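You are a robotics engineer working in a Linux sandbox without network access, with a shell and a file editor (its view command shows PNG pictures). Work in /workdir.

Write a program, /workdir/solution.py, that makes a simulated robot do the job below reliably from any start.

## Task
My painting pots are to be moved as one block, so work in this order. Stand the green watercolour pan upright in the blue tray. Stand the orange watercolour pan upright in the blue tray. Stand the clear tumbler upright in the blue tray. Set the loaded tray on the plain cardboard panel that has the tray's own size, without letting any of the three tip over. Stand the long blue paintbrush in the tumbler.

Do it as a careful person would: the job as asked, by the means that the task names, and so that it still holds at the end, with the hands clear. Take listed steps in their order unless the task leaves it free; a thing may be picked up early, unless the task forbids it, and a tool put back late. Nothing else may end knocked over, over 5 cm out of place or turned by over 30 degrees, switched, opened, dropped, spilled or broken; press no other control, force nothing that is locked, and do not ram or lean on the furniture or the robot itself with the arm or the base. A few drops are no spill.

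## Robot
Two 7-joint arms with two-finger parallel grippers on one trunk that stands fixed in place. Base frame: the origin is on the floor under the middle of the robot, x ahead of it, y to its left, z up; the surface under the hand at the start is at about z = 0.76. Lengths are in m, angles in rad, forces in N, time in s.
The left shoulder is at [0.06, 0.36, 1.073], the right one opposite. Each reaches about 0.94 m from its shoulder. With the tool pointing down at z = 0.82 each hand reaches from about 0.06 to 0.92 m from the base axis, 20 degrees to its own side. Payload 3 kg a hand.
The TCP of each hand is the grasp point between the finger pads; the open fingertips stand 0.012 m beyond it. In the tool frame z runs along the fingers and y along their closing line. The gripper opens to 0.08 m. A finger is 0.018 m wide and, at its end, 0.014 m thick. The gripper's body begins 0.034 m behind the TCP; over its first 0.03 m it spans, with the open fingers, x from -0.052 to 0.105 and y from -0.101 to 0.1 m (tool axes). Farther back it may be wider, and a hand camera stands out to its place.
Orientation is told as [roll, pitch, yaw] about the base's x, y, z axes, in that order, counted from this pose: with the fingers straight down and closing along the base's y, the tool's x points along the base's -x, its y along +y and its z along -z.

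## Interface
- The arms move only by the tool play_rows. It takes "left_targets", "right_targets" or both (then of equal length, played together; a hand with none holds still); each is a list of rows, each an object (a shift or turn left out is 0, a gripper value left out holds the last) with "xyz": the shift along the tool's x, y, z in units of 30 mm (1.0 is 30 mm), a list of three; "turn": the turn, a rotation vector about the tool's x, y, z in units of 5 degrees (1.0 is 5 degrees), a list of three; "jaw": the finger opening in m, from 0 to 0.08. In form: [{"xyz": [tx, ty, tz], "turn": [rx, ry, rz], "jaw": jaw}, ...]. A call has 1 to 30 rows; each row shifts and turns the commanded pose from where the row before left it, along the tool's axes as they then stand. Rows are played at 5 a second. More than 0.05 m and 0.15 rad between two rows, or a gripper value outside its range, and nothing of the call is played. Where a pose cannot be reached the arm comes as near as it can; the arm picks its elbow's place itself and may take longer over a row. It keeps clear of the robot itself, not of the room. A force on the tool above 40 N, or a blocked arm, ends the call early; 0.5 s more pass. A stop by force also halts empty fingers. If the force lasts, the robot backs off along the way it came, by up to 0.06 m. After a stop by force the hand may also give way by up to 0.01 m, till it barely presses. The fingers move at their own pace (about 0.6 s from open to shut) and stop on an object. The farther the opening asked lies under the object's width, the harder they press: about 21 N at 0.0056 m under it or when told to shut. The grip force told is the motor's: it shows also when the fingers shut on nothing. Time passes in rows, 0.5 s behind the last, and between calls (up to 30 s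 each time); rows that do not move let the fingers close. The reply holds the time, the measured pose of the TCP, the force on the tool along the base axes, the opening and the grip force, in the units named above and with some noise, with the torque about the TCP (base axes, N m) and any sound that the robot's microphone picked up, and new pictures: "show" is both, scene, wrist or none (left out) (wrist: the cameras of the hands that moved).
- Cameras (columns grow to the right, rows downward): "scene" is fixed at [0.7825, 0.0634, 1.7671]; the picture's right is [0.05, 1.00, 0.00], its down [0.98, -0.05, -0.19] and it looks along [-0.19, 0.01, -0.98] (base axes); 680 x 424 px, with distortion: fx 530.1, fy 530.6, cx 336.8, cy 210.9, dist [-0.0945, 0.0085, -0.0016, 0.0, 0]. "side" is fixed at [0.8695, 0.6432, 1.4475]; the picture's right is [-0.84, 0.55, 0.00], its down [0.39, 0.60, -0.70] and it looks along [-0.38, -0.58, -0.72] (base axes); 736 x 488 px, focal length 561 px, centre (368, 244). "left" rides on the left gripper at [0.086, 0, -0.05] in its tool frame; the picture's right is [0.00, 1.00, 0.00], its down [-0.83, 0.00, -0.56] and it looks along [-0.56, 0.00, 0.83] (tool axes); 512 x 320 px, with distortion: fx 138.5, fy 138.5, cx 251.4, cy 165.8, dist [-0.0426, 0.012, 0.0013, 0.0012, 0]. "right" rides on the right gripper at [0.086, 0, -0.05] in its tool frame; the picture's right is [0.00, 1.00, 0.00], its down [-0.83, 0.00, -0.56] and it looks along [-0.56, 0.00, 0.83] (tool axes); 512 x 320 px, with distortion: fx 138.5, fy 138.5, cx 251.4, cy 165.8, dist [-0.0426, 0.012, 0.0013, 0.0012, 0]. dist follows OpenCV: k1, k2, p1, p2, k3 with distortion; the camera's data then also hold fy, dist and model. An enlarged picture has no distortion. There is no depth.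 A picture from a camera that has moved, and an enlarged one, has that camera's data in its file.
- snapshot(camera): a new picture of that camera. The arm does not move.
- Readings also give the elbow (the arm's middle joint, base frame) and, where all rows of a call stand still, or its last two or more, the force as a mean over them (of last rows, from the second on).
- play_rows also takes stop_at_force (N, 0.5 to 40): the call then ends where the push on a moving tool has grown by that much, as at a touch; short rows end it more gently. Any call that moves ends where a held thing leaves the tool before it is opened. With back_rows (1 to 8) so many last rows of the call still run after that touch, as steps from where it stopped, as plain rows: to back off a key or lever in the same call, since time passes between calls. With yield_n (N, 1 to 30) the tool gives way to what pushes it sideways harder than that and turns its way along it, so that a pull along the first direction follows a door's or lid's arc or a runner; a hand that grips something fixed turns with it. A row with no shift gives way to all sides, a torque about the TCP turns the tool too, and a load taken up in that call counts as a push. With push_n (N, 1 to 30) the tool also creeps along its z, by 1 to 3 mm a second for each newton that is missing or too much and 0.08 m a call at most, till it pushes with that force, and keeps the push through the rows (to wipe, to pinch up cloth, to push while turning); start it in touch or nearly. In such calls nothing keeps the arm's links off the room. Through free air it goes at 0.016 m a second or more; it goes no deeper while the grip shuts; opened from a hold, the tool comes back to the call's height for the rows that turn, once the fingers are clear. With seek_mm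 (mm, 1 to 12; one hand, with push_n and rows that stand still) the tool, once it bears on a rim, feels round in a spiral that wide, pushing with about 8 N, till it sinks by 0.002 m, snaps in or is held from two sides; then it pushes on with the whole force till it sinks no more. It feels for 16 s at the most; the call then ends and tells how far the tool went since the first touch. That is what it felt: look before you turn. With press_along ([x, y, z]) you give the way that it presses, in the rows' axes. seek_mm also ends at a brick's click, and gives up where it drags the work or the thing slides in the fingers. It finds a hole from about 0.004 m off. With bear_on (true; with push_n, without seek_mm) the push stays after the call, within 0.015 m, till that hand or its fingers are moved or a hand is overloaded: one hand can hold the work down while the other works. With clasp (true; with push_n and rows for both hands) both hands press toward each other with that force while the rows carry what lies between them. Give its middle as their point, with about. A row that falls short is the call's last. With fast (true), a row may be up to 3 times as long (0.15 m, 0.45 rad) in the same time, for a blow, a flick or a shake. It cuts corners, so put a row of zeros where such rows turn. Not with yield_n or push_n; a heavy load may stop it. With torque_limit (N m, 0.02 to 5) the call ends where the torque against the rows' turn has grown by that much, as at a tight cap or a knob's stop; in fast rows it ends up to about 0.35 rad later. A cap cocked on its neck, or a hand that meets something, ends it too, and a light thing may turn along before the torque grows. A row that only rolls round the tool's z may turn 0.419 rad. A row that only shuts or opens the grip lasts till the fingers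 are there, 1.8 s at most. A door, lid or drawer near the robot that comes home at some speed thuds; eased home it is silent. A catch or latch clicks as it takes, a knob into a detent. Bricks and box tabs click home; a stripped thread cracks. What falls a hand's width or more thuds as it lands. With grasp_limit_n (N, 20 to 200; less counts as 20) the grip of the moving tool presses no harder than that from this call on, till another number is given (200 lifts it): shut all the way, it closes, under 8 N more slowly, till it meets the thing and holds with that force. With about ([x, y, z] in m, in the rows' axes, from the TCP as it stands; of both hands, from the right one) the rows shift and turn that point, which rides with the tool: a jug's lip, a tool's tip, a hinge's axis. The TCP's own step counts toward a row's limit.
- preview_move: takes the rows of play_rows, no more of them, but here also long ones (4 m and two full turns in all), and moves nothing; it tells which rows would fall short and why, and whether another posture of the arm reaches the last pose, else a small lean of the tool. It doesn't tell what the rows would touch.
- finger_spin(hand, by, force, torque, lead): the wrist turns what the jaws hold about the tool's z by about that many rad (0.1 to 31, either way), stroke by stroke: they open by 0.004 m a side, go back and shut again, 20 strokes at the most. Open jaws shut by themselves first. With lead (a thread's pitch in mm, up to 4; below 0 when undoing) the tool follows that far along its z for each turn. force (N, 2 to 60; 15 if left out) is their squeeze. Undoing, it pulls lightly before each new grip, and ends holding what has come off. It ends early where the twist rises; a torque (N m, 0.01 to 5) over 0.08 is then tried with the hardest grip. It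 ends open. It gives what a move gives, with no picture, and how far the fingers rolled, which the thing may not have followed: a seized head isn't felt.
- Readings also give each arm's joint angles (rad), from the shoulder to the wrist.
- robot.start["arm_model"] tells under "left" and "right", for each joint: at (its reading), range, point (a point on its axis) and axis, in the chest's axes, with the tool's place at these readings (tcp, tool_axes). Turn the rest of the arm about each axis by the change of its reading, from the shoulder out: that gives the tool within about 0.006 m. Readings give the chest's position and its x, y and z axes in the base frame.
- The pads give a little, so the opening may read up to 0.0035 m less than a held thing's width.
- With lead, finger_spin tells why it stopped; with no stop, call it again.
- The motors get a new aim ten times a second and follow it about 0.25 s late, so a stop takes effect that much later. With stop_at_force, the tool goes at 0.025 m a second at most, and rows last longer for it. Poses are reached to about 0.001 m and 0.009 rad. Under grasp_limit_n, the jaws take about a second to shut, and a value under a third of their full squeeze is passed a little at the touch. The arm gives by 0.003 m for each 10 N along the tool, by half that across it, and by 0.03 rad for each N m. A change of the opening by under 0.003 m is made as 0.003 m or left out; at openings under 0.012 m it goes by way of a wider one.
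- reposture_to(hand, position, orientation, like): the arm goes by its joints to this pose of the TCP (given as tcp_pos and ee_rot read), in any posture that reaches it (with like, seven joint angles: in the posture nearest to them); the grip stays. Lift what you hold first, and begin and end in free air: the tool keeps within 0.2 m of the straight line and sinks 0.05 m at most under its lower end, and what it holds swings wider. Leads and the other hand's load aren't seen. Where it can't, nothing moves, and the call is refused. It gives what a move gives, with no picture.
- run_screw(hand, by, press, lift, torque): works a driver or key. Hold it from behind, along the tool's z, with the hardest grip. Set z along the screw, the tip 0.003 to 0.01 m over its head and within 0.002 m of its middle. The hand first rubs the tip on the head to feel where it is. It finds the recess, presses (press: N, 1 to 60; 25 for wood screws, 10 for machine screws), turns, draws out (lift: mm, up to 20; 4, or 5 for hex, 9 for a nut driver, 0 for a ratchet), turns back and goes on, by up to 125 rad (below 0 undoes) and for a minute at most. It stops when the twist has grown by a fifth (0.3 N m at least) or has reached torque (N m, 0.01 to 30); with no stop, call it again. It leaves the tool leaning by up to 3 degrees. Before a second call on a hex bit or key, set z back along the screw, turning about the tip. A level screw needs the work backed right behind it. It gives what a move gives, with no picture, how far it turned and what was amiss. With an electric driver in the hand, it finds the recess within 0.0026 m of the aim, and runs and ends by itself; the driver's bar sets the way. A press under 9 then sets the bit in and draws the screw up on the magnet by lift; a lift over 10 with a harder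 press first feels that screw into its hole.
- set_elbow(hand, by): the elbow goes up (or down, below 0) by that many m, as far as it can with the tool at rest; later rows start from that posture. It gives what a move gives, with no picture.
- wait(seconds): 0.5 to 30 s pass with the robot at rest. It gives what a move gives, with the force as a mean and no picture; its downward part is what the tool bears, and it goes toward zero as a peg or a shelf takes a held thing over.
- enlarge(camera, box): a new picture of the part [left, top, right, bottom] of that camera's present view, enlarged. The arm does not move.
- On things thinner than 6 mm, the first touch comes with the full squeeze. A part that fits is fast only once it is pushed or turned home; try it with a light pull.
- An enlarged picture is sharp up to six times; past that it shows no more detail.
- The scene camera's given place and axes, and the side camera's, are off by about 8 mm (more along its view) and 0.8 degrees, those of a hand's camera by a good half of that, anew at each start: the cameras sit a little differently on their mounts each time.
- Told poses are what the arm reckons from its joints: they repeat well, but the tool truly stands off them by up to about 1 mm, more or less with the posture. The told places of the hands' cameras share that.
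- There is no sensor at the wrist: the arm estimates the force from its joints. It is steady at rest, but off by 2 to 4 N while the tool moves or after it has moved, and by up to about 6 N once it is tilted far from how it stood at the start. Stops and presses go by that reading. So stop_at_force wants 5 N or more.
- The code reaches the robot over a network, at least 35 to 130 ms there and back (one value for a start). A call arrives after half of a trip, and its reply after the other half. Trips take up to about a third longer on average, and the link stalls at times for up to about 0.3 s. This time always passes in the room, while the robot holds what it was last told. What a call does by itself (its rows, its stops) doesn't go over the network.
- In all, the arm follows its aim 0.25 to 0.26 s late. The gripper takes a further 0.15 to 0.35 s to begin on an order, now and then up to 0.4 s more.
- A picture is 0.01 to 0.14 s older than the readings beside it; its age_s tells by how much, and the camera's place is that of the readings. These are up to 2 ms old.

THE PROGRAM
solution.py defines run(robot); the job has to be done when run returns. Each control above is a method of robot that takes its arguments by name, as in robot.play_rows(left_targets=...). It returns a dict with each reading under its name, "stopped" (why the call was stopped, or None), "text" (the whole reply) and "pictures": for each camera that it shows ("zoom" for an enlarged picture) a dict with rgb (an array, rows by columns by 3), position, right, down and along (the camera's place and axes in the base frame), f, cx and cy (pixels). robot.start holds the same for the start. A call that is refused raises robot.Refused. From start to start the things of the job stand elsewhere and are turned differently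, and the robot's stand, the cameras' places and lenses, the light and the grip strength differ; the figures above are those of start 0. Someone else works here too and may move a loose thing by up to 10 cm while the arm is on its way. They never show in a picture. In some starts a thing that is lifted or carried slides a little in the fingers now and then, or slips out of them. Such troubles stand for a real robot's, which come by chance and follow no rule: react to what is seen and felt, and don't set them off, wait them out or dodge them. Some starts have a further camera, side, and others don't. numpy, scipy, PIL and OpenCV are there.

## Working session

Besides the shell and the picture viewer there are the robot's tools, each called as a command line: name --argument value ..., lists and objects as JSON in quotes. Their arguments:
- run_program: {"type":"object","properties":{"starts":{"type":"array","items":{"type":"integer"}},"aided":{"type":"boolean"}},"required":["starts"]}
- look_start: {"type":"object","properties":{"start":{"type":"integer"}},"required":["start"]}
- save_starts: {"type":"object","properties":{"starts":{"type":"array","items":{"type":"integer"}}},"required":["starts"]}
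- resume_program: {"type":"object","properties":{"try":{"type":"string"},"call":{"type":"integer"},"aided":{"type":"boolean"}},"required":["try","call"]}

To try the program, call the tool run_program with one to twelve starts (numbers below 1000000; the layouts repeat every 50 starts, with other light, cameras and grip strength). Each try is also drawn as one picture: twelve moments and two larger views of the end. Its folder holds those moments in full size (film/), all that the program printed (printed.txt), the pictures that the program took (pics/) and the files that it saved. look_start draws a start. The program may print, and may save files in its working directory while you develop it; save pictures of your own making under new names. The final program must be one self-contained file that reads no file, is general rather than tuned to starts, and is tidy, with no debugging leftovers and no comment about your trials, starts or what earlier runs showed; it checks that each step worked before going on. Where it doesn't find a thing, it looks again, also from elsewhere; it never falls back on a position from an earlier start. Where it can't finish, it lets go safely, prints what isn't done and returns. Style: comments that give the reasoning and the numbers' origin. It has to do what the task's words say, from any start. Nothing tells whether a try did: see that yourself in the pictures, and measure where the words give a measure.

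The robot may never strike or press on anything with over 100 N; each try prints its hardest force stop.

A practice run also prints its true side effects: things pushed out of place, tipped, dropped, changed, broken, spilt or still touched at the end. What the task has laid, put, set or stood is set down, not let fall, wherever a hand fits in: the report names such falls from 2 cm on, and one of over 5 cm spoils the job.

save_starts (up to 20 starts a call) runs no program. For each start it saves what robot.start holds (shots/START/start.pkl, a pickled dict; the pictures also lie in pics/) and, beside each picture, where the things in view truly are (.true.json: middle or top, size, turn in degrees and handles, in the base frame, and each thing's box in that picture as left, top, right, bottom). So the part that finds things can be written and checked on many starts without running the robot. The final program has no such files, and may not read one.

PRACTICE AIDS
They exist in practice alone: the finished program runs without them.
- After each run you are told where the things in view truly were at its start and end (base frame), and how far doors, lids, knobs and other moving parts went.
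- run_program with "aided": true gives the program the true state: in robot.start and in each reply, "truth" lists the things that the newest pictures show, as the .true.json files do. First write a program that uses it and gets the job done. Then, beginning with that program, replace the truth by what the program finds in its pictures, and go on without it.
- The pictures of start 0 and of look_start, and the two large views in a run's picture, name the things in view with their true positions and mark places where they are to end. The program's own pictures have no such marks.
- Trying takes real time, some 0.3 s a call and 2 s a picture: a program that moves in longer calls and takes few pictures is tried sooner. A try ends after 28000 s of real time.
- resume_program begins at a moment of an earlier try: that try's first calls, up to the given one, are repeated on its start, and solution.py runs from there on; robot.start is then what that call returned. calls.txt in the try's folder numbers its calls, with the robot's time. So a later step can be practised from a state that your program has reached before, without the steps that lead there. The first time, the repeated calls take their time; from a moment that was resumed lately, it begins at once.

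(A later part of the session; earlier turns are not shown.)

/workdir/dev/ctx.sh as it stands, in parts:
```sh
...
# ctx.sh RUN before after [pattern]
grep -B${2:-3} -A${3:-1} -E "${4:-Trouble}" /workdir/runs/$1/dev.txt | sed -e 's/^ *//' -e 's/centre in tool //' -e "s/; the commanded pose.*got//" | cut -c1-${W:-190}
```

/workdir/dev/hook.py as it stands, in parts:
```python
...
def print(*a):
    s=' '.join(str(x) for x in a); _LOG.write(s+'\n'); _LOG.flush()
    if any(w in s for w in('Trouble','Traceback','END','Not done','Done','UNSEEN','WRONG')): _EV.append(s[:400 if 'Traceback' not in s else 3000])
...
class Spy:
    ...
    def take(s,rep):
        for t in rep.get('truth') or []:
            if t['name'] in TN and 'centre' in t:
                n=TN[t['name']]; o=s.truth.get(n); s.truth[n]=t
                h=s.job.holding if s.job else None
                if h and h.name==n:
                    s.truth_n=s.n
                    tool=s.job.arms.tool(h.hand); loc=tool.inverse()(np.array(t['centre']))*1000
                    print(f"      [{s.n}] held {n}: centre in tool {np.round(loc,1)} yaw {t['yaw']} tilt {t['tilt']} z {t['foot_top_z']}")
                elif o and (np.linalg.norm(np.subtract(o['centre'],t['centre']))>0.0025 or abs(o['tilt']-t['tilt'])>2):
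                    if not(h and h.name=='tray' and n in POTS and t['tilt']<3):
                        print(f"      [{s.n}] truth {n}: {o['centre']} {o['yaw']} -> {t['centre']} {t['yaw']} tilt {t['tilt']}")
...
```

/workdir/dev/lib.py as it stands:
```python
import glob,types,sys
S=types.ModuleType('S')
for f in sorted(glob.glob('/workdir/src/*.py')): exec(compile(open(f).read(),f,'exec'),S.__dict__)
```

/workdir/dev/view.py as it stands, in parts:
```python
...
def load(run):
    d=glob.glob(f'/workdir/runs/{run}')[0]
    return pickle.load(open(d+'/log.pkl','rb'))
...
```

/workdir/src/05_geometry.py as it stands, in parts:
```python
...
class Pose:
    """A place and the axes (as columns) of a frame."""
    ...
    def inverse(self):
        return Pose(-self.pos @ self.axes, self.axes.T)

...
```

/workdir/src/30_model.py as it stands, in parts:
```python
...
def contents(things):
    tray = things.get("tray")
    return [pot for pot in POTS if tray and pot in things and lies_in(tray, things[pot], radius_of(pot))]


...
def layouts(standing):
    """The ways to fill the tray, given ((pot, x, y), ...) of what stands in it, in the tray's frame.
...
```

run_program --starts '[124,125,126,127,128,129,150,151,152,153,154,155]' --aided true

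```text
start 124: the program ran to its end; ended at 245 s after 158 calls; force stops 0; side effects: none; picture: runs/019_start124/film.png
truly, at the start (base frame, m): green watercolour pan middle [0.596, 0.371, 0.769], turned -7.0 degrees; parts tray top [0.704, 0.094, 0.764], turned -56.0 degrees; orange watercolour pan middle [0.66, 0.259, 0.769], turned -179.0 degrees; tumbler middle [0.695, -0.125, 0.802], turned -151.0 degrees; parts tray middle [0.704, 0.094, 0.775], turned -56.0 degrees; cardboard panel top [0.658, -0.318, 0.763], turned 122.0 degrees; art brush middle [0.59, 0.009, 0.765], turned 88.0 degrees; water glass top [0.695, -0.125, 0.772], turned -151.0 degrees; cardboard panel middle [0.658, -0.318, 0.761], turned 122.0 degrees; cardboard cash card middle [0.85, 0.285, 0.761], turned -95.0 degrees; cardboard trimming middle [0.828, -0.02, 0.761], turned -82.0 degrees; cardboard strip middle [0.855, 0.39, 0.761], turned -2.0 degrees; short craft stick middle [0.905, -0.215, 0.761], turned 0.0 degrees; glue rod middle [0.877, -0.295, 0.763], turned -92.0 degrees
truly, at the end (base frame, m): green watercolour pan middle [0.68, -0.359, 0.776], turned -4.0 degrees; parts tray top [0.657, -0.318, 0.767], turned -58.0 degrees; orange watercolour pan middle [0.681, -0.311, 0.776], turned -176.0 degrees; tumbler middle [0.63, -0.294, 0.809], turned -149.0 degrees; parts tray middle [0.657, -0.318, 0.778], turned -58.0 degrees; cardboard panel top [0.658, -0.318, 0.763], turned 122.0 degrees; art brush middle [0.666, -0.308, 0.873], turned -19.0 degrees; water glass top [0.63, -0.294, 0.779], turned -149.0 degrees; cardboard panel middle [0.658, -0.318, 0.761], turned 122.0 degrees
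truly, parts that move: springy stick end turns from 0 (shut) to 12 (open) degrees: -0 at the start, -0 to -0 on the way, -0 at the end; front note roller turns from 0 (shut) to 360 (open) degrees: 0 at the start, 0 to 0 on the way, 0 at the end
Done.
END calls 158 pics 66 clock 244.8 cpu 36

start 125: the program ran to its end; ended at 581 s after 370 calls; force stops 0; side effects: orange paint tipped; picture: runs/019_start125/film.png
truly, at the start (base frame, m): green watercolour pan middle [0.658, 0.236, 0.769], turned -171.0 degrees; parts tray top [0.677, 0.058, 0.764], turned -173.0 degrees; orange watercolour pan middle [0.58, 0.28, 0.769], turned -90.0 degrees; tumbler middle [0.692, -0.119, 0.802], turned 117.0 degrees; parts tray middle [0.677, 0.058, 0.775], turned -173.0 degrees; cardboard panel top [0.632, -0.424, 0.763], turned 179.0 degrees; art brush middle [0.513, -0.07, 0.765], turned -78.0 degrees; water glass top [0.692, -0.119, 0.772], turned 117.0 degrees; short craft stick middle [0.855, -0.215, 0.761], turned 0.0 degrees; glue rod middle [0.827, -0.295, 0.763], turned -92.0 degrees; short bamboo peg middle [0.85, -0.245, 0.762], turned -8.0 degrees; glue rod middle [0.829, -0.32, 0.763], turned -89.0 degrees; cardboard panel middle [0.632, -0.424, 0.761], turned 179.0 degrees; springy stick end middle [0.869, -0.215, 0.761], turned to -0.0 degrees (shut 0.0, open 12.0); cardboard trimming middle [0.778, -0.02, 0.761], turned -82.0 degrees; cardboard cash card middle [0.8, 0.285, 0.761], turned -95.0 degrees
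truly, at the end (base frame, m): green watercolour pan middle [0.675, 0.044, 0.773], turned -169.0 degrees; parts tray top [0.677, 0.062, 0.764], turned -171.0 degrees; orange watercolour pan middle [0.684, 0.091, 0.785], turned -94.0 degrees; tumbler middle [0.693, -0.116, 0.802], turned 119.0 degrees; parts tray middle [0.677, 0.062, 0.775], turned -171.0 degrees; cardboard panel top [0.632, -0.424, 0.763], turned 179.0 degrees; art brush middle [0.513, -0.07, 0.765], turned -78.0 degrees; water glass top [0.693, -0.116, 0.772], turned 119.0 degrees; cardboard panel middle [0.632, -0.424, 0.761], turned 179.0 degrees
truly, parts that move: springy stick end turns from 0 (shut) to 12 (open) degrees: -0 at the start, -0 to -0 on the way, -0 at the end
Trouble: the tumbler met something on its way down
Trouble: the tumbler has left the fingers
Trouble: the tumbler met something on its way down
Trouble: the tumbler met something on its way down
Not done: standing the tumbler in the tray, setting the tray on the panel, standing the brush in the tumbler
END calls 370 pics 135 clock 581.2 cpu 48

start 126: the program ran to its end; ended at 276 s after 164 calls; force stops 0; side effects: tumbler was let fall 4 cm into its place; picture: runs/019_start126/film.png
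truly, at the start (base frame, m): green watercolour pan middle [0.64, 0.406, 0.769], turned -98.0 degrees; parts tray top [0.61, 0.076, 0.764], turned 4.0 degrees; orange watercolour pan middle [0.559, 0.198, 0.769], turned 89.0 degrees; tumbler middle [0.588, -0.083, 0.802], turned 153.0 degrees; parts tray middle [0.61, 0.076, 0.775], turned 4.0 degrees; cardboard panel top [0.619, -0.43, 0.763], turned -66.0 degrees; art brush middle [0.476, 0.029, 0.765], turned -109.0 degrees; water glass top [0.588, -0.083, 0.772], turned 153.0 degrees; short craft stick middle [0.805, -0.215, 0.761], turned 0.0 degrees; short bamboo peg middle [0.8, -0.245, 0.762], turned -8.0 degrees; glue rod middle [0.777, -0.295, 0.763], turned -92.0 degrees; cardboard trimming middle [0.728, -0.02, 0.761], turned -82.0 degrees; springy stick end middle [0.819, -0.215, 0.761], turned to -0.0 degrees (shut 0.0, open 12.0); glue rod middle [0.779, -0.32, 0.763], turned -89.0 degrees; confirm key middle [0.84, -0.071, 0.761], turned -61.0 degrees; cardboard panel middle [0.619, -0.43, 0.761], turned -66.0 degrees
truly, at the end (base frame, m): green watercolour pan middle [0.633, -0.474, 0.776], turned -165.0 degrees; parts tray top [0.619, -0.43, 0.767], turned -65.0 degrees; orange watercolour pan middle [0.647, -0.432, 0.776], turned 23.0 degrees; tumbler middle [0.59, -0.403, 0.809], turned 81.0 degrees; parts tray middle [0.619, -0.43, 0.778], turned -65.0 degrees; cardboard panel top [0.619, -0.43, 0.763], turned -66.0 degrees; art brush middle [0.584, -0.441, 0.873], turned -100.0 degrees; water glass top [0.59, -0.403, 0.779], turned 81.0 degrees; cardboard panel middle [0.619, -0.43, 0.761], turned -66.0 degrees
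truly, parts that move: springy stick end turns from 0 (shut) to 12 (open) degrees: -0 at the start, -0 to -0 on the way, -0 at the end; confirm push button slides from 0 (shut) to 2 (open) mm: -0 at the start, -0 to -0 on the way, -0 at the end; note flap turns from 0 (shut) to 140 (open) degrees: -0 at the start, -0 to -0 on the way, -0 at the end; glue gun switch slides from 0 (shut) to 7 (open) mm: -0 at the start, -0 to -0 on the way, -0 at the end; glue gun trigger slides from 0 (shut) to 9 (open) mm: -0 at the start, -0 to -0 on the way, -0 at the end
Trouble: the tumbler isn't where it should be
Trouble: the tumbler has left the fingers
Done.
END calls 164 pics 73 clock 276.1 cpu 30

start 127: the program ran to its end; ended at 222 s after 141 calls; force stops 0; side effects: none; picture: runs/019_start127/film.png
truly, at the start (base frame, m): green watercolour pan middle [0.761, 0.322, 0.769], turned -180.0 degrees; parts tray top [0.727, 0.025, 0.764], turned -13.0 degrees; orange watercolour pan middle [0.655, 0.285, 0.769], turned 180.0 degrees; tumbler middle [0.703, -0.124, 0.802], turned -178.0 degrees; parts tray middle [0.727, 0.025, 0.775], turned -13.0 degrees; cardboard panel top [0.728, -0.245, 0.763], turned 29.0 degrees; art brush middle [0.6, 0.0, 0.765], turned -90.0 degrees; water glass top [0.703, -0.124, 0.772], turned -178.0 degrees; cardboard panel middle [0.728, -0.245, 0.761], turned 29.0 degrees; short craft stick middle [0.905, -0.265, 0.761], turned 0.0 degrees; cardboard trimming middle [0.828, -0.07, 0.761], turned -82.0 degrees; glue rod middle [0.877, -0.345, 0.763], turned -92.0 degrees; short bamboo peg middle [0.9, -0.295, 0.762], turned -8.0 degrees; glue rod middle [0.879, -0.37, 0.763], turned -89.0 degrees; springy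 stick end middle [0.919, -0.265, 0.761], turned to -0.0 degrees (shut 0.0, open 12.0); cardboard trimming middle [0.835, 0.005, 0.761], turned -102.0 degrees
truly, at the end (base frame, m): green watercolour pan middle [0.766, -0.221, 0.776], turned 42.0 degrees; parts tray top [0.728, -0.245, 0.767], turned -151.0 degrees; orange watercolour pan middle [0.744, -0.263, 0.776], turned 41.0 degrees; tumbler middle [0.689, -0.252, 0.809], turned 44.0 degrees; parts tray middle [0.728, -0.245, 0.778], turned -151.0 degrees; cardboard panel top [0.728, -0.245, 0.763], turned 29.0 degrees; art brush middle [0.698, -0.289, 0.873], turned -77.0 degrees; water glass top [0.689, -0.252, 0.779], turned 44.0 degrees
truly, parts that move: springy stick end turns from 0 (shut) to 12 (open) degrees: -0 at the start, -0 to -0 on the way, -0 at the end; note flap turns from 0 (shut) to 140 (open) degrees: -0 at the start, -0 to -0 on the way, -0 at the end; confirm push button slides from 0 (shut) to 2 (open) mm: -0 at the start, -0 to -0 on the way, -0 at the end; front note roller turns from 0 (shut) to 360 (open) degrees: 0 at the start, 0 to 0 on the way, 0 at the end
Done.
END calls 141 pics 64 clock 221.6 cpu 32

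start 128: the program ran to its end; ended at 287 s after 174 calls; force stops 0; side effects: none; picture: runs/019_start128/film.png
truly, at the start (base frame, m): green watercolour pan middle [0.593, 0.359, 0.769], turned 171.0 degrees; parts tray top [0.72, 0.184, 0.764], turned -94.0 degrees; orange watercolour pan middle [0.661, 0.479, 0.769], turned -88.0 degrees; tumbler middle [0.726, 0.018, 0.802], turned -166.0 degrees; parts tray middle [0.72, 0.184, 0.775], turned -94.0 degrees; cardboard panel top [0.613, -0.345, 0.763], turned -44.0 degrees; art brush middle [0.592, 0.147, 0.765], turned 79.0 degrees; water glass top [0.726, 0.018, 0.772], turned -166.0 degrees; cardboard panel middle [0.613, -0.345, 0.761], turned -44.0 degrees; cardboard trimming middle [0.828, 0.03, 0.761], turned -82.0 degrees
truly, at the end (base frame, m): green watercolour pan middle [0.593, -0.357, 0.776], turned 43.0 degrees; parts tray top [0.613, -0.346, 0.767], turned 135.0 degrees; orange watercolour pan middle [0.606, -0.312, 0.776], turned 144.0 degrees; tumbler middle [0.648, -0.363, 0.809], turned 66.0 degrees; parts tray middle [0.613, -0.346, 0.778], turned 135.0 degrees; cardboard panel top [0.613, -0.345, 0.763], turned -44.0 degrees; art brush middle [0.649, -0.402, 0.873], turned -88.0 degrees; water glass top [0.648, -0.363, 0.779], turned 66.0 degrees; cardboard panel middle [0.613, -0.345, 0.761], turned -44.0 degrees
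truly, parts that move: springy stick end turns from 0 (shut) to 12 (open) degrees: -0 at the start, -0 to -0 on the way, -0 at the end; front note roller turns from 0 (shut) to 360 (open) degrees: 0 at the start, 0 to 0 on the way, 0 at the end; glue gun switch slides from 0 (shut) to 7 (open) mm: -0 at the start, -0 to -0 on the way, -0 at the end
Done.
END calls 174 pics 72 clock 286.8 cpu 41

start 129: the program ran to its end; ended at 230 s after 150 calls; force stops 0; side effects: none; picture: runs/019_start129/film.png
truly, at the start (base frame, m): green watercolour pan middle [0.632, 0.433, 0.769], turned 87.0 degrees; parts tray top [0.654, 0.226, 0.764], turned -88.0 degrees; orange watercolour pan middle [0.498, 0.525, 0.769], turned -173.0 degrees; tumbler middle [0.623, 0.008, 0.802], turned -102.0 degrees; parts tray middle [0.654, 0.226, 0.775], turned -88.0 degrees; cardboard panel top [0.57, -0.207, 0.763], turned -10.0 degrees; art brush middle [0.461, -0.013, 0.765], turned -81.0 degrees; water glass top [0.623, 0.008, 0.772], turned -102.0 degrees; cardboard trimming middle [0.728, 0.03, 0.761], turned -82.0 degrees; cardboard trimming middle [0.735, 0.105, 0.761], turned -102.0 degrees; cardboard panel middle [0.57, -0.207, 0.761], turned -10.0 degrees; confirm key middle [0.84, -0.021, 0.761], turned -61.0 degrees; cardboard trimming middle [0.77, 0.135, 0.761], turned -55.0 degrees; cardboard keypad middle [0.839, 0.01, 0.761], turned -61.0 degrees; short craft stick middle [0.805, -0.165, 0.761], turned 0.0 degrees; springy stick end middle [0.819, -0.165, 0.761], turned to -0.0 degrees (shut 0.0, open 12.0)
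truly, at the end (base frame, m): green watercolour pan middle [0.522, -0.204, 0.776], turned -19.0 degrees; parts tray top [0.569, -0.208, 0.767], turned 170.0 degrees; orange watercolour pan middle [0.566, -0.188, 0.776], turned 82.0 degrees; tumbler middle [0.604, -0.229, 0.809], turned 152.0 degrees; parts tray middle [0.569, -0.208, 0.778], turned 170.0 degrees; cardboard panel top [0.57, -0.207, 0.763], turned -10.0 degrees; art brush middle [0.611, -0.267, 0.873], turned -77.0 degrees; water glass top [0.604, -0.229, 0.779], turned 152.0 degrees
truly, parts that move: springy stick end turns from 0 (shut) to 12 (open) degrees: -0 at the start, -0 to -0 on the way, -0 at the end; confirm push button slides from 0 (shut) to 2 (open) mm: -0 at the start, -0 to -0 on the way, -0 at the end; note flap turns from 0 (shut) to 140 (open) degrees: -0 at the start, -0 to -0 on the way, -0 at the end; front note roller turns from 0 (shut) to 360 (open) degrees: 0 at the start, 0 to 0 on the way, 0 at the end
Done.
END calls 150 pics 66 clock 230.3 cpu 29

start 150: the program ran to its end; ended at 316 s after 189 calls; force stops 0; side effects: none; picture: runs/019_start150/film.png
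truly, at the start (base frame, m): green watercolour pan middle [0.74, 0.35, 0.769], turned -90.0 degrees; parts tray top [0.714, 0.1, 0.764], turned -6.0 degrees; orange watercolour pan middle [0.567, 0.357, 0.769], turned -170.0 degrees; tumbler middle [0.765, -0.034, 0.802], turned -17.0 degrees; parts tray middle [0.714, 0.1, 0.775], turned -6.0 degrees; cardboard panel top [0.624, -0.259, 0.763], turned 46.0 degrees; art brush middle [0.577, 0.16, 0.765], turned 80.0 degrees; water glass top [0.765, -0.034, 0.772], turned -17.0 degrees; cardboard panel middle [0.624, -0.259, 0.761], turned 46.0 degrees; cardboard trimming middle [0.828, 0.03, 0.761], turned -82.0 degrees; short craft stick middle [0.905, -0.165, 0.761], turned 0.0 degrees; glue rod middle [0.877, -0.245, 0.763], turned -92.0 degrees; short bamboo peg middle [0.9, -0.195, 0.762], turned -8.0 degrees; glue rod middle [0.879, -0.27, 0.763], turned -89.0 degrees; cardboard trimming middle [0.835, 0.105, 0.761], turned -102.0 degrees; springy stick end middle [0.919, -0.165, 0.761], turned to -0.0 degrees (shut 0.0, open 12.0)
truly, at the end (base frame, m): green watercolour pan middle [0.654, -0.224, 0.776], turned 150.0 degrees; parts tray top [0.625, -0.258, 0.767], turned -134.0 degrees; orange watercolour pan middle [0.641, -0.274, 0.776], turned 65.0 degrees; tumbler middle [0.585, -0.278, 0.809], turned -150.0 degrees; parts tray middle [0.625, -0.258, 0.778], turned -134.0 degrees; cardboard panel top [0.61, -0.285, 0.763], turned 54.0 degrees; art brush middle [0.622, -0.288, 0.873], turned -14.0 degrees; water glass top [0.585, -0.278, 0.779], turned -150.0 degrees; cardboard panel middle [0.61, -0.285, 0.761], turned 54.0 degrees
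truly, parts that move: springy stick end turns from 0 (shut) to 12 (open) degrees: -0 at the start, -0 to -0 on the way, -0 at the end; confirm push button slides from 0 (shut) to 2 (open) mm: -0 at the start, -0 to -0 on the way, -0 at the end
Trouble: the tray has slid far
Trouble (small slide noted) tray
Done.
END calls 189 pics 78 clock 316.1 cpu 54

start 151: the program ran to its end; ended at 246 s after 155 calls; force stops 0; side effects: none; picture: runs/019_start151/film.png
truly, at the start (base frame, m): green watercolour pan middle [0.568, 0.445, 0.769], turned -9.0 degrees; parts tray top [0.687, 0.17, 0.764], turned 15.0 degrees; orange watercolour pan middle [0.647, 0.335, 0.769], turned -180.0 degrees; tumbler middle [0.717, -0.099, 0.802], turned 45.0 degrees; parts tray middle [0.687, 0.17, 0.775], turned 15.0 degrees; cardboard panel top [0.586, -0.175, 0.763], turned 93.0 degrees; art brush middle [0.532, 0.188, 0.765], turned -79.0 degrees; water glass top [0.717, -0.099, 0.772], turned 45.0 degrees; cardboard panel middle [0.586, -0.175, 0.761], turned 93.0 degrees; cardboard cash card middle [0.8, 0.285, 0.761], turned -95.0 degrees; cardboard strip middle [0.805, 0.39, 0.761], turned -2.0 degrees; cardboard trimming middle [0.778, -0.02, 0.761], turned -82.0 degrees; short craft stick middle [0.855, -0.215, 0.761], turned 0.0 degrees; glue rod middle [0.827, -0.295, 0.763], turned -92.0 degrees; short bamboo peg middle [0.85, -0.245, 0.762], turned -8.0 degrees; glue rod middle [0.829, -0.32, 0.763], turned -89.0 degrees
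truly, at the end (base frame, m): green watercolour pan middle [0.587, -0.131, 0.776], turned -108.0 degrees; parts tray top [0.586, -0.176, 0.767], turned -87.0 degrees; orange watercolour pan middle [0.564, -0.173, 0.776], turned 81.0 degrees; tumbler middle [0.599, -0.214, 0.809], turned -88.0 degrees; parts tray middle [0.586, -0.176, 0.778], turned -87.0 degrees; cardboard panel top [0.586, -0.175, 0.763], turned 93.0 degrees; art brush middle [0.609, -0.25, 0.873], turned -75.0 degrees; water glass top [0.599, -0.213, 0.779], turned -88.0 degrees
truly, parts that move: springy stick end turns from 0 (shut) to 12 (open) degrees: -0 at the start, -0 to -0 on the way, -0 at the end; confirm push button slides from 0 (shut) to 2 (open) mm: -0 at the start, -0 to -0 on the way, -0 at the end; note flap turns from 0 (shut) to 140 (open) degrees: -0 at the start, -0 to -0 on the way, -0 at the end; front note roller turns from 0 (shut) to 360 (open) degrees: 0 at the start, 0 to 0 on the way, 0 at the end
Done.
END calls 155 pics 70 clock 246.1 cpu 48

start 152: the program ran to its end; ended at 239 s after 154 calls; force stops 0; side effects: none; picture: runs/019_start152/film.png
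truly, at the start (base frame, m): green watercolour pan middle [0.608, 0.443, 0.769], turned 91.0 degrees; parts tray top [0.716, 0.164, 0.764], turned -94.0 degrees; orange watercolour pan middle [0.545, 0.368, 0.769], turned 10.0 degrees; tumbler middle [0.723, 0.018, 0.802], turned 120.0 degrees; parts tray middle [0.716, 0.164, 0.775], turned -94.0 degrees; cardboard panel top [0.65, -0.17, 0.763], turned 54.0 degrees; art brush middle [0.555, 0.122, 0.765], turned -68.0 degrees; water glass top [0.723, 0.018, 0.772], turned 120.0 degrees; cardboard cash card middle [0.8, 0.335, 0.761], turned -95.0 degrees; cardboard strip middle [0.805, 0.44, 0.761], turned -2.0 degrees; card banknote middle [0.805, 0.555, 0.76], turned -86.0 degrees; cardboard panel middle [0.65, -0.17, 0.761], turned 54.0 degrees; cardboard cash card middle [0.815, 0.225, 0.761], turned -82.0 degrees
truly, at the end (base frame, m): green watercolour pan middle [0.674, -0.134, 0.776], turned 59.0 degrees; parts tray top [0.65, -0.172, 0.767], turned -126.0 degrees; orange watercolour pan middle [0.672, -0.18, 0.776], turned -21.0 degrees; tumbler middle [0.621, -0.195, 0.809], turned 89.0 degrees; parts tray middle [0.65, -0.172, 0.778], turned -126.0 degrees; cardboard panel top [0.65, -0.17, 0.763], turned 54.0 degrees; art brush middle [0.632, -0.231, 0.873], turned -73.0 degrees; water glass top [0.621, -0.195, 0.779], turned 89.0 degrees
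truly, parts that move: springy stick end turns from 0 (shut) to 12 (open) degrees: -0 at the start, -0 to -0 on the way, -0 at the end
Done.
END calls 154 pics 69 clock 238.8 cpu 38

start 153: the program ran to its end; ended at 234 s after 166 calls; force stops 0; side effects: none; picture: runs/019_start153/film.png
truly, at the start (base frame, m): green watercolour pan middle [0.676, 0.422, 0.769], turned 1.0 degrees; parts tray top [0.669, 0.19, 0.764], turned 20.0 degrees; orange watercolour pan middle [0.527, 0.479, 0.769], turned 1.0 degrees; tumbler middle [0.672, -0.024, 0.802], turned -147.0 degrees; parts tray middle [0.669, 0.19, 0.775], turned 20.0 degrees; cardboard panel top [0.648, -0.179, 0.763], turned -78.0 degrees; art brush middle [0.557, 0.132, 0.765], turned -88.0 degrees; water glass top [0.672, -0.024, 0.772], turned -147.0 degrees; cardboard panel middle [0.648, -0.179, 0.761], turned -78.0 degrees; short craft stick middle [0.855, -0.165, 0.761], turned 0.0 degrees; short bamboo peg middle [0.85, -0.195, 0.762], turned -8.0 degrees; glue rod middle [0.827, -0.245, 0.763], turned -92.0 degrees; cardboard trimming middle [0.778, 0.03, 0.761], turned -82.0 degrees; springy stick end middle [0.869, -0.165, 0.761], turned to -0.0 degrees (shut 0.0, open 12.0); glue rod middle [0.829, -0.27, 0.763], turned -89.0 degrees; cardboard strip middle [0.805, 0.44, 0.761], turned -2.0 degrees
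truly, at the end (base frame, m): green watercolour pan middle [0.641, -0.133, 0.776], turned -102.0 degrees; parts tray top [0.647, -0.178, 0.767], turned -78.0 degrees; orange watercolour pan middle [0.625, -0.177, 0.776], turned -101.0 degrees; tumbler middle [0.665, -0.212, 0.809], turned 111.0 degrees; parts tray middle [0.647, -0.178, 0.778], turned -78.0 degrees; cardboard panel top [0.648, -0.179, 0.763], turned -78.0 degrees; art brush middle [0.679, -0.248, 0.873], turned -71.0 degrees; water glass top [0.665, -0.212, 0.779], turned 111.0 degrees
truly, parts that move: springy stick end turns from 0 (shut) to 12 (open) degrees: -0 at the start, -0 to -0 on the way, -0 at the end; note flap turns from 0 (shut) to 140 (open) degrees: -0 at the start, -0 to -0 on the way, -0 at the end; front note roller turns from 0 (shut) to 360 (open) degrees: 0 at the start, 0 to 0 on the way, 0 at the end; confirm push button slides from 0 (shut) to 2 (open) mm: -0 at the start, -0 to -0 on the way, -0 at the end
Done.
END calls 166 pics 72 clock 233.8 cpu 31

start 154: the program ran to its end; ended at 218 s after 146 calls; force stops 0; side effects: none; picture: runs/019_start154/film.png
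truly, at the start (base frame, m): green watercolour pan middle [0.552, 0.403, 0.769], turned 86.0 degrees; parts tray top [0.619, 0.069, 0.764], turned 152.0 degrees; orange watercolour pan middle [0.52, 0.2, 0.769], turned -96.0 degrees; tumbler middle [0.673, -0.113, 0.802], turned 39.0 degrees; parts tray middle [0.619, 0.069, 0.775], turned 152.0 degrees; cardboard panel top [0.566, -0.341, 0.763], turned -66.0 degrees; art brush middle [0.5, 0.0, 0.765], turned -90.0 degrees; water glass top [0.673, -0.113, 0.772], turned 39.0 degrees; cardboard panel middle [0.566, -0.341, 0.761], turned -66.0 degrees; cardboard trimming middle [0.728, -0.07, 0.761], turned -82.0 degrees; short craft stick middle [0.805, -0.265, 0.761], turned 0.0 degrees; cardboard trimming middle [0.735, 0.005, 0.761], turned -102.0 degrees; short bamboo peg middle [0.8, -0.295, 0.762], turned -8.0 degrees; springy stick end middle [0.819, -0.265, 0.761], turned to -0.0 degrees (shut 0.0, open 12.0); glue rod middle [0.777, -0.345, 0.763], turned -92.0 degrees; confirm key middle [0.84, -0.121, 0.761], turned -61.0 degrees
truly, at the end (base frame, m): green watercolour pan middle [0.582, -0.385, 0.776], turned 44.0 degrees; parts tray top [0.566, -0.341, 0.767], turned 114.0 degrees; orange watercolour pan middle [0.589, -0.337, 0.776], turned -138.0 degrees; tumbler middle [0.541, -0.314, 0.809], turned -3.0 degrees; parts tray middle [0.566, -0.341, 0.778], turned 114.0 degrees; cardboard panel top [0.566, -0.341, 0.763], turned -66.0 degrees; art brush middle [0.542, -0.352, 0.873], turned -88.0 degrees; water glass top [0.541, -0.314, 0.779], turned -3.0 degrees; cardboard panel middle [0.566, -0.341, 0.761], turned -66.0 degrees
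truly, parts that move: springy stick end turns from 0 (shut) to 12 (open) degrees: -0 at the start, -0 to -0 on the way, -0 at the end; confirm push button slides from 0 (shut) to 2 (open) mm: -0 at the start, -0 to -0 on the way, -0 at the end; front note roller turns from 0 (shut) to 360 (open) degrees: 0 at the start, 0 to 0 on the way, 0 at the end
Done.
END calls 146 pics 64 clock 218.2 cpu 25

start 155: the program ran to its end; ended at 256 s after 157 calls; force stops 0; side effects: none; picture: runs/019_start155/film.png
truly, at the start (base frame, m): green watercolour pan middle [0.759, 0.135, 0.769], turned 1.0 degrees; parts tray top [0.74, 0.05, 0.764], turned 0.0 degrees; orange watercolour pan middle [0.614, 0.356, 0.769], turned 95.0 degrees; tumbler middle [0.735, -0.32, 0.802], turned -5.0 degrees; parts tray middle [0.74, 0.05, 0.775], turned 0.0 degrees; cardboard panel top [0.667, -0.463, 0.763], turned 25.0 degrees; art brush middle [0.599, -0.019, 0.765], turned -70.0 degrees; water glass top [0.735, -0.32, 0.772], turned -5.0 degrees; cardboard cash card middle [0.85, 0.235, 0.761], turned -95.0 degrees; cardboard panel middle [0.667, -0.463, 0.761], turned 25.0 degrees; cardboard strip middle [0.855, 0.34, 0.761], turned -2.0 degrees; cardboard cash card middle [0.865, 0.125, 0.761], turned -82.0 degrees; card banknote middle [0.855, 0.455, 0.76], turned -86.0 degrees; cardboard trimming middle [0.87, 0.035, 0.761], turned -55.0 degrees; cardboard trimming middle [0.835, 0.005, 0.761], turned -102.0 degrees; blank cardboard key middle [0.932, 0.098, 0.761], turned -98.0 degrees
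truly, at the end (base frame, m): green watercolour pan middle [0.662, -0.441, 0.776], turned -153.0 degrees; parts tray top [0.666, -0.463, 0.767], turned -154.0 degrees; orange watercolour pan middle [0.708, -0.447, 0.776], turned -59.0 degrees; tumbler middle [0.638, -0.493, 0.809], turned 177.0 degrees; parts tray middle [0.666, -0.463, 0.778], turned -154.0 degrees; cardboard panel top [0.667, -0.463, 0.763], turned 25.0 degrees; art brush middle [0.645, -0.531, 0.873], turned -77.0 degrees; water glass top [0.638, -0.493, 0.779], turned 177.0 degrees; cardboard panel middle [0.667, -0.463, 0.761], turned 25.0 degrees
truly, parts that move: springy stick end turns from 0 (shut) to 12 (open) degrees: -0 at the start, -0 to -0 on the way, -0 at the end
Done.
END calls 157 pics 66 clock 256.4 cpu 47
```

```bash
cd /workdir; sed -e 's/^ *//' -e 's/centre in tool //' -e "s/; the commanded pose.*got//" runs/019_start125/dev.txt | cut -c1-170 | sed -n '14,46p'; echo; sed -e 's/^ *//' -e 's/centre in tool //' runs/019_start150/dev.txt | awk '/setting the tray/{f=1} f' | grep -v -E 'truth (green|orange|tumbler)' | cut -c1-150 | head -48
```

```text
[33] truth green pan: [0.658, 0.236, 0.812] -171.0 -> [0.645, 0.16, 0.769] -170.0 tilt 0
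[33] t=85.2 look left green pan True err [ 0.5 -0.1]
Now standing the green pan in the tray
[35] t=88.3 look left tray True err [ 0.4 -0.2] 0.5deg
[37] t=92.7 look left green pan True err [-0.2  0.4]
[44] held green pan: [-0.7 -0.4  9.4] yaw -170.0 tilt 0 z [0.76, 0.778]
[46] held green pan: [-0.9  0.3  9.7] yaw -170.0 tilt 0 z [0.804, 0.822]
[46] t=103.0 follow slid=False at [0.645 0.16  0.823] gap 0.0424
[46] t=103.0 take green pan left cost 0.0 yaw -1.50,0.00->-1.54,0.00 gap 0.0424
[48] held green pan: [-0.6  0.3 19.3] yaw -170.0 tilt 1 z [0.792, 0.811]
Trouble: the green pan has slid far
[51] t=111.1 release 
Now finding the green pan
[53] truth green pan: [0.671, 0.047, 0.802] -170.0 -> [0.67, 0.046, 0.773] -169.0 tilt 0
[53] t=112.1 look left green pan True err [0.9 0.3]
Now standing the orange pan in the tray
[55] t=117.3 look left orange pan True err [ 0.2 -0.3]
[61] held orange pan: [-0.2  0.4 10.2] yaw -90.0 tilt 0 z [0.76, 0.778]
[63] held orange pan: [-0.6 -0.1 10.3] yaw -90.0 tilt 0 z [0.803, 0.821]
[63] t=127.4 follow slid=False at [0.58  0.28  0.822] gap 0.0424
[63] t=127.4 take orange pan left cost 3.0 yaw 0.00,0.00->-0.08,0.00 gap 0.0424
[65] held orange pan: [-0.9 -0.1 10.1] yaw -93.0 tilt 0 z [0.803, 0.821]
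[65] t=130.0 follow slid=False at [0.61  0.136 0.822] gap 0.0424
[67] held orange pan: [-0.2 -0.   9.9] yaw -94.0 tilt 1 z [0.803, 0.821]
[67] t=131.8 follow slid=False at [0.628 0.058 0.822] gap 0.0424
[68] held orange pan: [-0.2 -0.   9.9] yaw -94.0 tilt 1 z [0.803, 0.821]
[68] t=131.8 look left tray True err [ 1.9 -0.4] 0.5deg
[70] t=134.9 STOPPED: stopped in row 4 (left hand): the force on the tool changed by as much as was asked {'left_tcp_pos': [0.6293, 0.0576, 0.7994], 'left_wrist_force': [
[71] t=136.4 STOPPED: stopped in row 4 (left hand): the force on the tool changed by as much as was asked {'left_tcp_pos': [0.63, 0.0574, 0.7966], 'left_wrist_force': [2.
Trouble: the orange pan met something on its way down
[73] t=145.5 STOPPED: stopped in row 6 (left hand): the force on the tool changed by as much as was asked {'left_tcp_pos': [0.5798, 0.28, 0.784], 'left_wrist_force': [2.3
[75] t=149.2 release 
Now finding the orange pan

Now setting the tray on the panel
[93] t=166.6 look right panel True err [0.1 0.2] 0.0deg
[96] t=175.5 look right tray True err [-0.5 -0.1] 0.0deg
[105] held tray: [40.9 48.9 26.1] yaw -6.0 tilt 0 z [0.76, 0.79]
[109] held tray: [40.5 48.3 26.4] yaw -6.0 tilt 1 z [0.773, 0.806]
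[109] t=187.2 follow slid=False at [0.67  0.154 0.798] gap 0.0026
[109] t=187.2 take tray right cost 5.0 yaw 3.03,0.42->0.80,0.42 gap 0.0026
[113] held tray: [26.1 47.9 38.7] yaw -38.0 tilt 0 z [0.76, 0.79]
Trouble: the tray has slid far
[115] t=199.1 STOPPED: stopped in row 2 (right hand): the force on the tool changed by as much as was asked; the commanded pose now lies on the row's 
[117] t=202.2 release 
Now finding the tray
[121] truth tray: [0.677, -0.015, 0.775] -38.0 -> [0.713, 0.099, 0.775] -7.0 tilt 0
[121] t=214.8 look left tray True err [-0.1  0.4] -0.0deg
Now finding the green pan
[123] t=215.9 look left green pan True err [ 0.3 -0.2]
Now finding the orange pan
[125] t=217.4 look left orange pan True err [ 0.7 -0. ]
Now finding the tumbler
[127] t=220.5 look left tumbler True err [0.  0.4]
Now setting the tray on the panel
[130] t=228.2 look right panel True err [-0.1  0.7] 0.0deg
[133] t=237.0 look right tray True err [-1. -0.] 0.0deg
[140] held tray: [38.6 48.2 24.1] yaw -7.0 tilt 0 z [0.76, 0.79]
[142] held tray: [37.8 48.6 25.3] yaw -7.0 tilt 1 z [0.774, 0.806]
[142] t=245.8 follow slid=False at [0.673 0.153 0.798] gap 0.0026
[142] t=245.8 take tray right cost 5.1 yaw 3.02,0.42->0.80,0.42 gap 0.0026
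[145] held tray: [37.8 48.2 25.1] yaw -40.0 tilt 1 z [0.775, 0.807]
[145] t=250.2 follow slid=False at [0.678 0.046 0.799] gap 0.0026
[147] held tray: [33.8 48.5 29.8] yaw -73.0 tilt 7 z [0.76, 0.81]
[147] truth panel: [0.624, -0.259, 0.761] 46.0 -> [0.61, -0.285, 0.761] 53.0 tilt 0
Trouble (small slide noted) tray
[147] t=254.1 follow slid=True at [ 0.683 -0.062  0.798] gap 0.0026
[149] held tray: [33.7 47.9 29.4] yaw -106.0 tilt 1 z [0.775, 0.808]
[149] t=258.4 follow slid=False at [ 0.687 -0.169  0.8  ] gap 0.0026
[151] held tray: [33.8 48.1 30.2] yaw -134.0 tilt 1 z [0.777, 0.809]
[151] t=261.6 follow slid=False at [ 0.691 -0.259  0.801] gap 0.0026
[156] t=267.7 release 
[157] truth tray: [0.625, -0.258, 0.793] -134.0 -> [0.625, -0.258, 0.778] -134.0 tilt 0
[157] t=267.7 look right tray True err [0.2 1.1] 0.2deg
[158] t=267.7 look right green pan True err [-0.2  0.6]
[159] t=267.7 look right orange pan True err [-0.3  1. ]
[160] t=267.7 look right tumbler True err [0.9 0.1]
[162] MISS panel reach 0.12
[162] t=267.7 look right panel False 
Now standing the brush in the tumbler
[165] t=277.0 look left brush True err [0.3 0.3] -0.5deg
[171] held brush: [-14.    0.1   9.1] yaw 79.0 tilt 1 z [0.76, 0.77]
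```

```bash
cd /workdir; sed -e 's/^ *//' -e 's/centre in tool //' -e "s/; the commanded pose.*got//" -e 's/stopped in row.*asked//' runs/019_start125/dev.txt | cut -c1-170 | sed -n '47,84p'; python3 dev/view.py 3 019_start125:48,53,68,100-112
```

```text
[77] truth green pan: [0.67, 0.046, 0.773] -169.0 -> [0.675, 0.045, 0.773] -170.0 tilt 0
[77] truth orange pan: [0.628, 0.058, 0.812] -94.0 -> [0.579, 0.28, 0.769] -97.0 tilt 0
[77] t=150.2 look left orange pan True err [-0.2 -0.2]
Now standing the orange pan in the tray
[79] t=155.7 look left orange pan True err [-0.  -0.3]
[85] held orange pan: [0.2 0.2 9.8] yaw -97.0 tilt 0 z [0.76, 0.778]
[87] held orange pan: [-0.2 -0.3 10.4] yaw -97.0 tilt 1 z [0.803, 0.822]
[87] t=165.9 follow slid=False at [0.579 0.28  0.822] gap 0.0424
[87] t=165.9 take orange pan left cost 0.9 yaw -1.47,0.00->-1.54,0.00 gap 0.0424
[89] held orange pan: [0.  0.1 9.6] yaw -100.0 tilt 0 z [0.802, 0.821]
[89] t=168.6 follow slid=False at [0.656 0.146 0.822] gap 0.0424
[91] held orange pan: [ 0.4  0.3 10. ] yaw -101.0 tilt 0 z [0.803, 0.821]
[91] t=170.2 follow slid=False at [0.689 0.086 0.822] gap 0.0424
[92] held orange pan: [ 0.4  0.3 10. ] yaw -101.0 tilt 0 z [0.803, 0.821]
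[92] t=170.2 look left tray True err [ 0.1 -2. ] 0.7deg
[94] t=173.3 STOPPED:  {'left_tcp_pos': [0.6881, 0.0834, 0.8003], 'left_wrist_force': [1.0, 1.5, -0.5], 'left_finger_gap': 0.0424, 'left_grip_force': 26.1}
[95] t=174.7 STOPPED:  {'left_tcp_pos': [0.6887, 0.0833, 0.7996], 'left_wrist_force': [0.9, 1.9, -1.2], 'left_finger_gap': 0.0424, 'left_grip_force': 26.0}
Trouble: the orange pan met something on its way down
[97] t=183.8 STOPPED:  {'left_tcp_pos': [0.5796, 0.2798, 0.7802], 'left_wrist_force': [1.0, 0.9, 1.3], 'left_finger_gap': 0.0424, 'left_grip_force': 25.6}
[99] t=187.5 release 
Now finding the orange pan
[101] truth orange pan: [0.689, 0.086, 0.812] -101.0 -> [0.58, 0.281, 0.769] -97.0 tilt 0
[101] t=188.5 look left orange pan True err [-0.2 -0.6]
Now standing the orange pan in the tray
[104] t=197.3 look left orange pan True err [-0.1 -1. ]
[111] held orange pan: [ 0.2 -0.2  9.8] yaw -97.0 tilt 0 z [0.76, 0.778]
[113] held orange pan: [-0.2 -0.3 10.3] yaw -96.0 tilt 0 z [0.803, 0.822]
[113] t=208.4 follow slid=False at [0.58  0.28  0.822] gap 0.0424
[113] t=208.4 take orange pan left cost 3.9 yaw 1.26,0.00->1.39,0.00 gap 0.0424
[115] held orange pan: [-0.6 -0.3  9.9] yaw -91.0 tilt 0 z [0.803, 0.821]
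[115] t=211.1 follow slid=False at [0.656 0.142 0.822] gap 0.0424
[119] held orange pan: [-0.6 -0.1 10. ] yaw -89.0 tilt 0 z [0.803, 0.821]
[119] t=214.3 follow slid=False at [0.688 0.083 0.822] gap 0.0424
[120] held orange pan: [-0.6 -0.1 10. ] yaw -89.0 tilt 0 z [0.803, 0.821]
[120] t=214.3 look left tray True err [0.3 0.8] 0.4deg
[122] t=217.1 STOPPED:  {'left_tcp_pos': [0.6881, 0.086, 0.8083], 'left_wrist_force': [3.2, -0.9, -1.6], 'left_finger_gap': 0.0424, 'left_grip_force': 25.5}
[123] t=218.6 STOPPED:  {'left_tcp_pos': [0.6882, 0.0854, 0.8066], 'left_wrist_force': [3.1, 0.7, -2.4], 'left_finger_gap': 0.0424, 'left_grip_force': 26.4}
Trouble: the orange pan met something on its way down
```

View /workdir/dev/v.png

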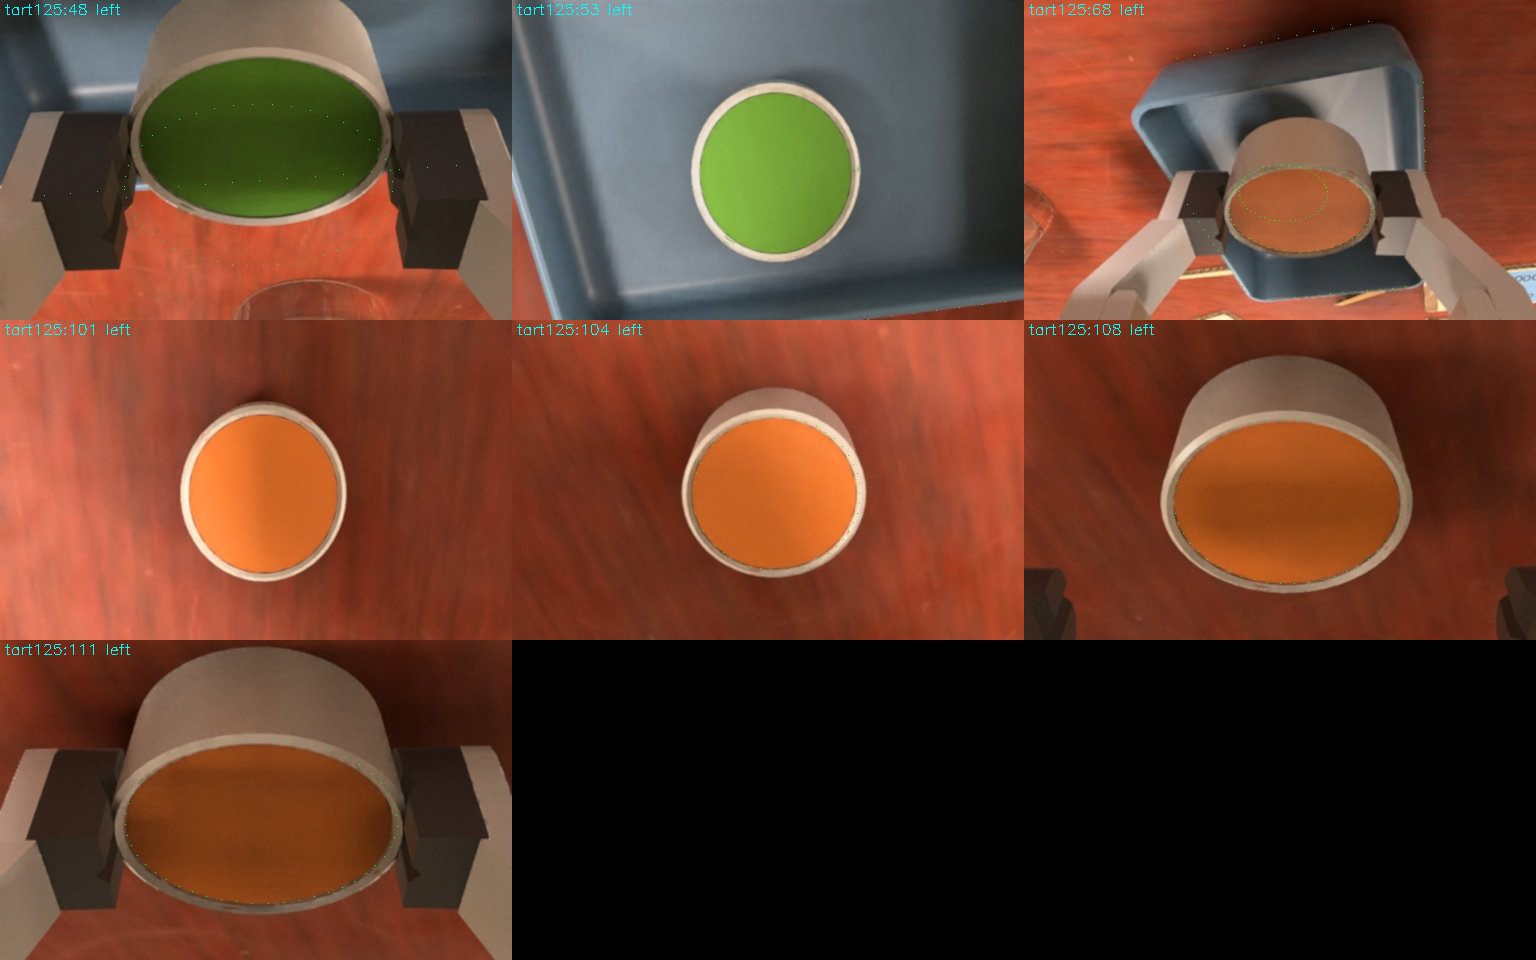

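```bash
cd /workdir; sed -e 's/^ *//' -e 's/centre in tool //' -e "s/; the commanded pose.*got//" -e 's/stopped in row.*asked//' -e "s/'left_wrist.*//" runs/019_start125/dev.txt | cut -c1-150 | sed -n '85,150p' | grep -v -E 'held|follow' | head -40; cat > dev/t23.py <<'E'
# layout gap that the standing pans leave, in past runs
import sys,glob,os; sys.path.insert(0,'/workdir/dev')
from view import *
out={1:[],2:[]}
for d in sorted(glob.glob('/workdir/runs/01[4789]_start*')):
    log,m=load(os.path.basename(d)); prev=None
    for e in log:
        h=e[5].get('holding')
        if h and h[0] in S.POTS and h[0]!=prev:
            th={k:S.Pose(*v) for k,v in e[5]['things'].items()}
            ins=[p for p in S.contents(th) if p!=h[0]]
            if ins:
                st=tuple((p,*np.round(th['tray'].inverse()(th[p].pos)[:2],4)) for p in ins)
                L=S.layouts(st); c=min([l[0] for l in L],default=9)
                out[len(ins)].append((round(float(c),1),d[-3:]))
        prev=h and h[0]
for k,v in out.items(): print(k,len(v),sorted(v)[::-1][:16],np.median([x[0] for x in v]))
E
python3 dev/t23.py
```

```text
[125] t=227.7 STOPPED:  {'left_tcp_pos': [0.58, 0.2799, 0.7806], 
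[127] t=231.1 release 
Now finding the orange pan
[129] truth orange pan: [0.688, 0.084, 0.812] -89.0 -> [0.58, 0.279, 0.769] -97.0 tilt 0
[129] t=232.4 look left orange pan True err [ 0.1 -0.3]
Now standing the orange pan in the tray
[131] t=239.6 look left orange pan True err [0.1 0.1]
[139] t=249.7 take orange pan left cost 0.9 yaw -1.46,0.00->-1.55,0.00 gap 0.0424
[144] t=253.9 look left tray True err [ 0.6 -2. ] 0.7deg
[146] t=257.1 STOPPED:  {'left_tcp_pos': [0.6891, 0.0833, 0.7998], 
[147] t=258.4 STOPPED:  {'left_tcp_pos': [0.6886, 0.0831, 0.7997], 
Trouble: the orange pan met something on its way down
[151] t=270.9 release 
Now finding the orange pan
[153] truth orange pan: [0.689, 0.087, 0.813] -98.0 -> [0.58, 0.28, 0.769] -93.0 tilt 0
[153] t=272.0 look left orange pan True err [0.2 0.3]
Now standing the orange pan in the tray
[156] t=280.7 look left orange pan True err [ 0.4 -0.4]
[164] t=290.9 take orange pan left cost 3.9 yaw 1.26,0.00->1.39,0.00 gap 0.0424
[169] t=295.3 look left tray True err [0.6 0.9] 0.5deg
[176] t=305.4 release 
[177] truth orange pan: [0.688, 0.083, 0.813] -86.0 -> [0.688, 0.086, 0.773] -89.0 tilt 0
[177] t=305.4 look left tray True err [0.4 0.1] 0.0deg
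[178] t=305.4 look left orange pan True err [ 0.4 -0.4]
Now standing the tumbler in the tray
[181] t=316.6 look right orange pan True err [ 0.5 -0.2]
[182] t=316.6 look right tumbler False 
[190] t=326.7 take orange pan right cost 2.3 yaw 1.81,0.00->1.82,0.00 gap 0.0424
[193] t=327.7 look right tray True err [0.3 0.7] 0.1deg
[196] t=332.4 STOPPED:  {'right_tcp_pos': [0.6864, 0.0879, 0.7839], 'right_wrist_force': [0.4, 1.0, 3.4], 'right_finger_gap': 0.0424, 'right_grip_forc
[198] t=336.4 release 
[199] truth orange pan: [0.687, 0.087, 0.812] -89.0 -> [0.686, 0.087, 0.773] -89.0 tilt 0
[199] t=336.4 look right tray True err [0.8 0.1] 0.3deg
[200] t=336.4 look right orange pan True err [1.2 0.2]
Now standing the tumbler in the tray
[202] t=339.4 look right orange pan True err [0.7 1.3]
[203] t=339.4 look right tumbler False 
[212] t=350.4 take orange pan right cost 0.9 yaw 1.81,0.00->1.82,0.00 gap 0.0424
1 54 [(3.4, '105'), (3.4, '101'), (3.3, 't51'), (3.3, '100'), (2.6, '125'), (2.6, '125'), (2.6, '125'), (2.6, '125'), (2.4, '125'), (2.4, '125'), (2.0, '125'), (0.4, 't17'), (0.0, 't70'), (-0.0, 't25'), (-0.0, 't23'), (0.0, 't22')] 0.0
2 56 [(5.1, '125'), (4.7, '125'), (4.6, '125'), (4.6, '125'), (4.5, '125'), (4.5, '125'), (3.5, 't51'), (3.5, '101'), (3.4, '128'), (3.4, '105'), (3.4, '100'), (0.3, '122'), (0.2, 't23'), (0.2, '116'), (0.1, 't17'), (0.1, 't17')] 0.0
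```

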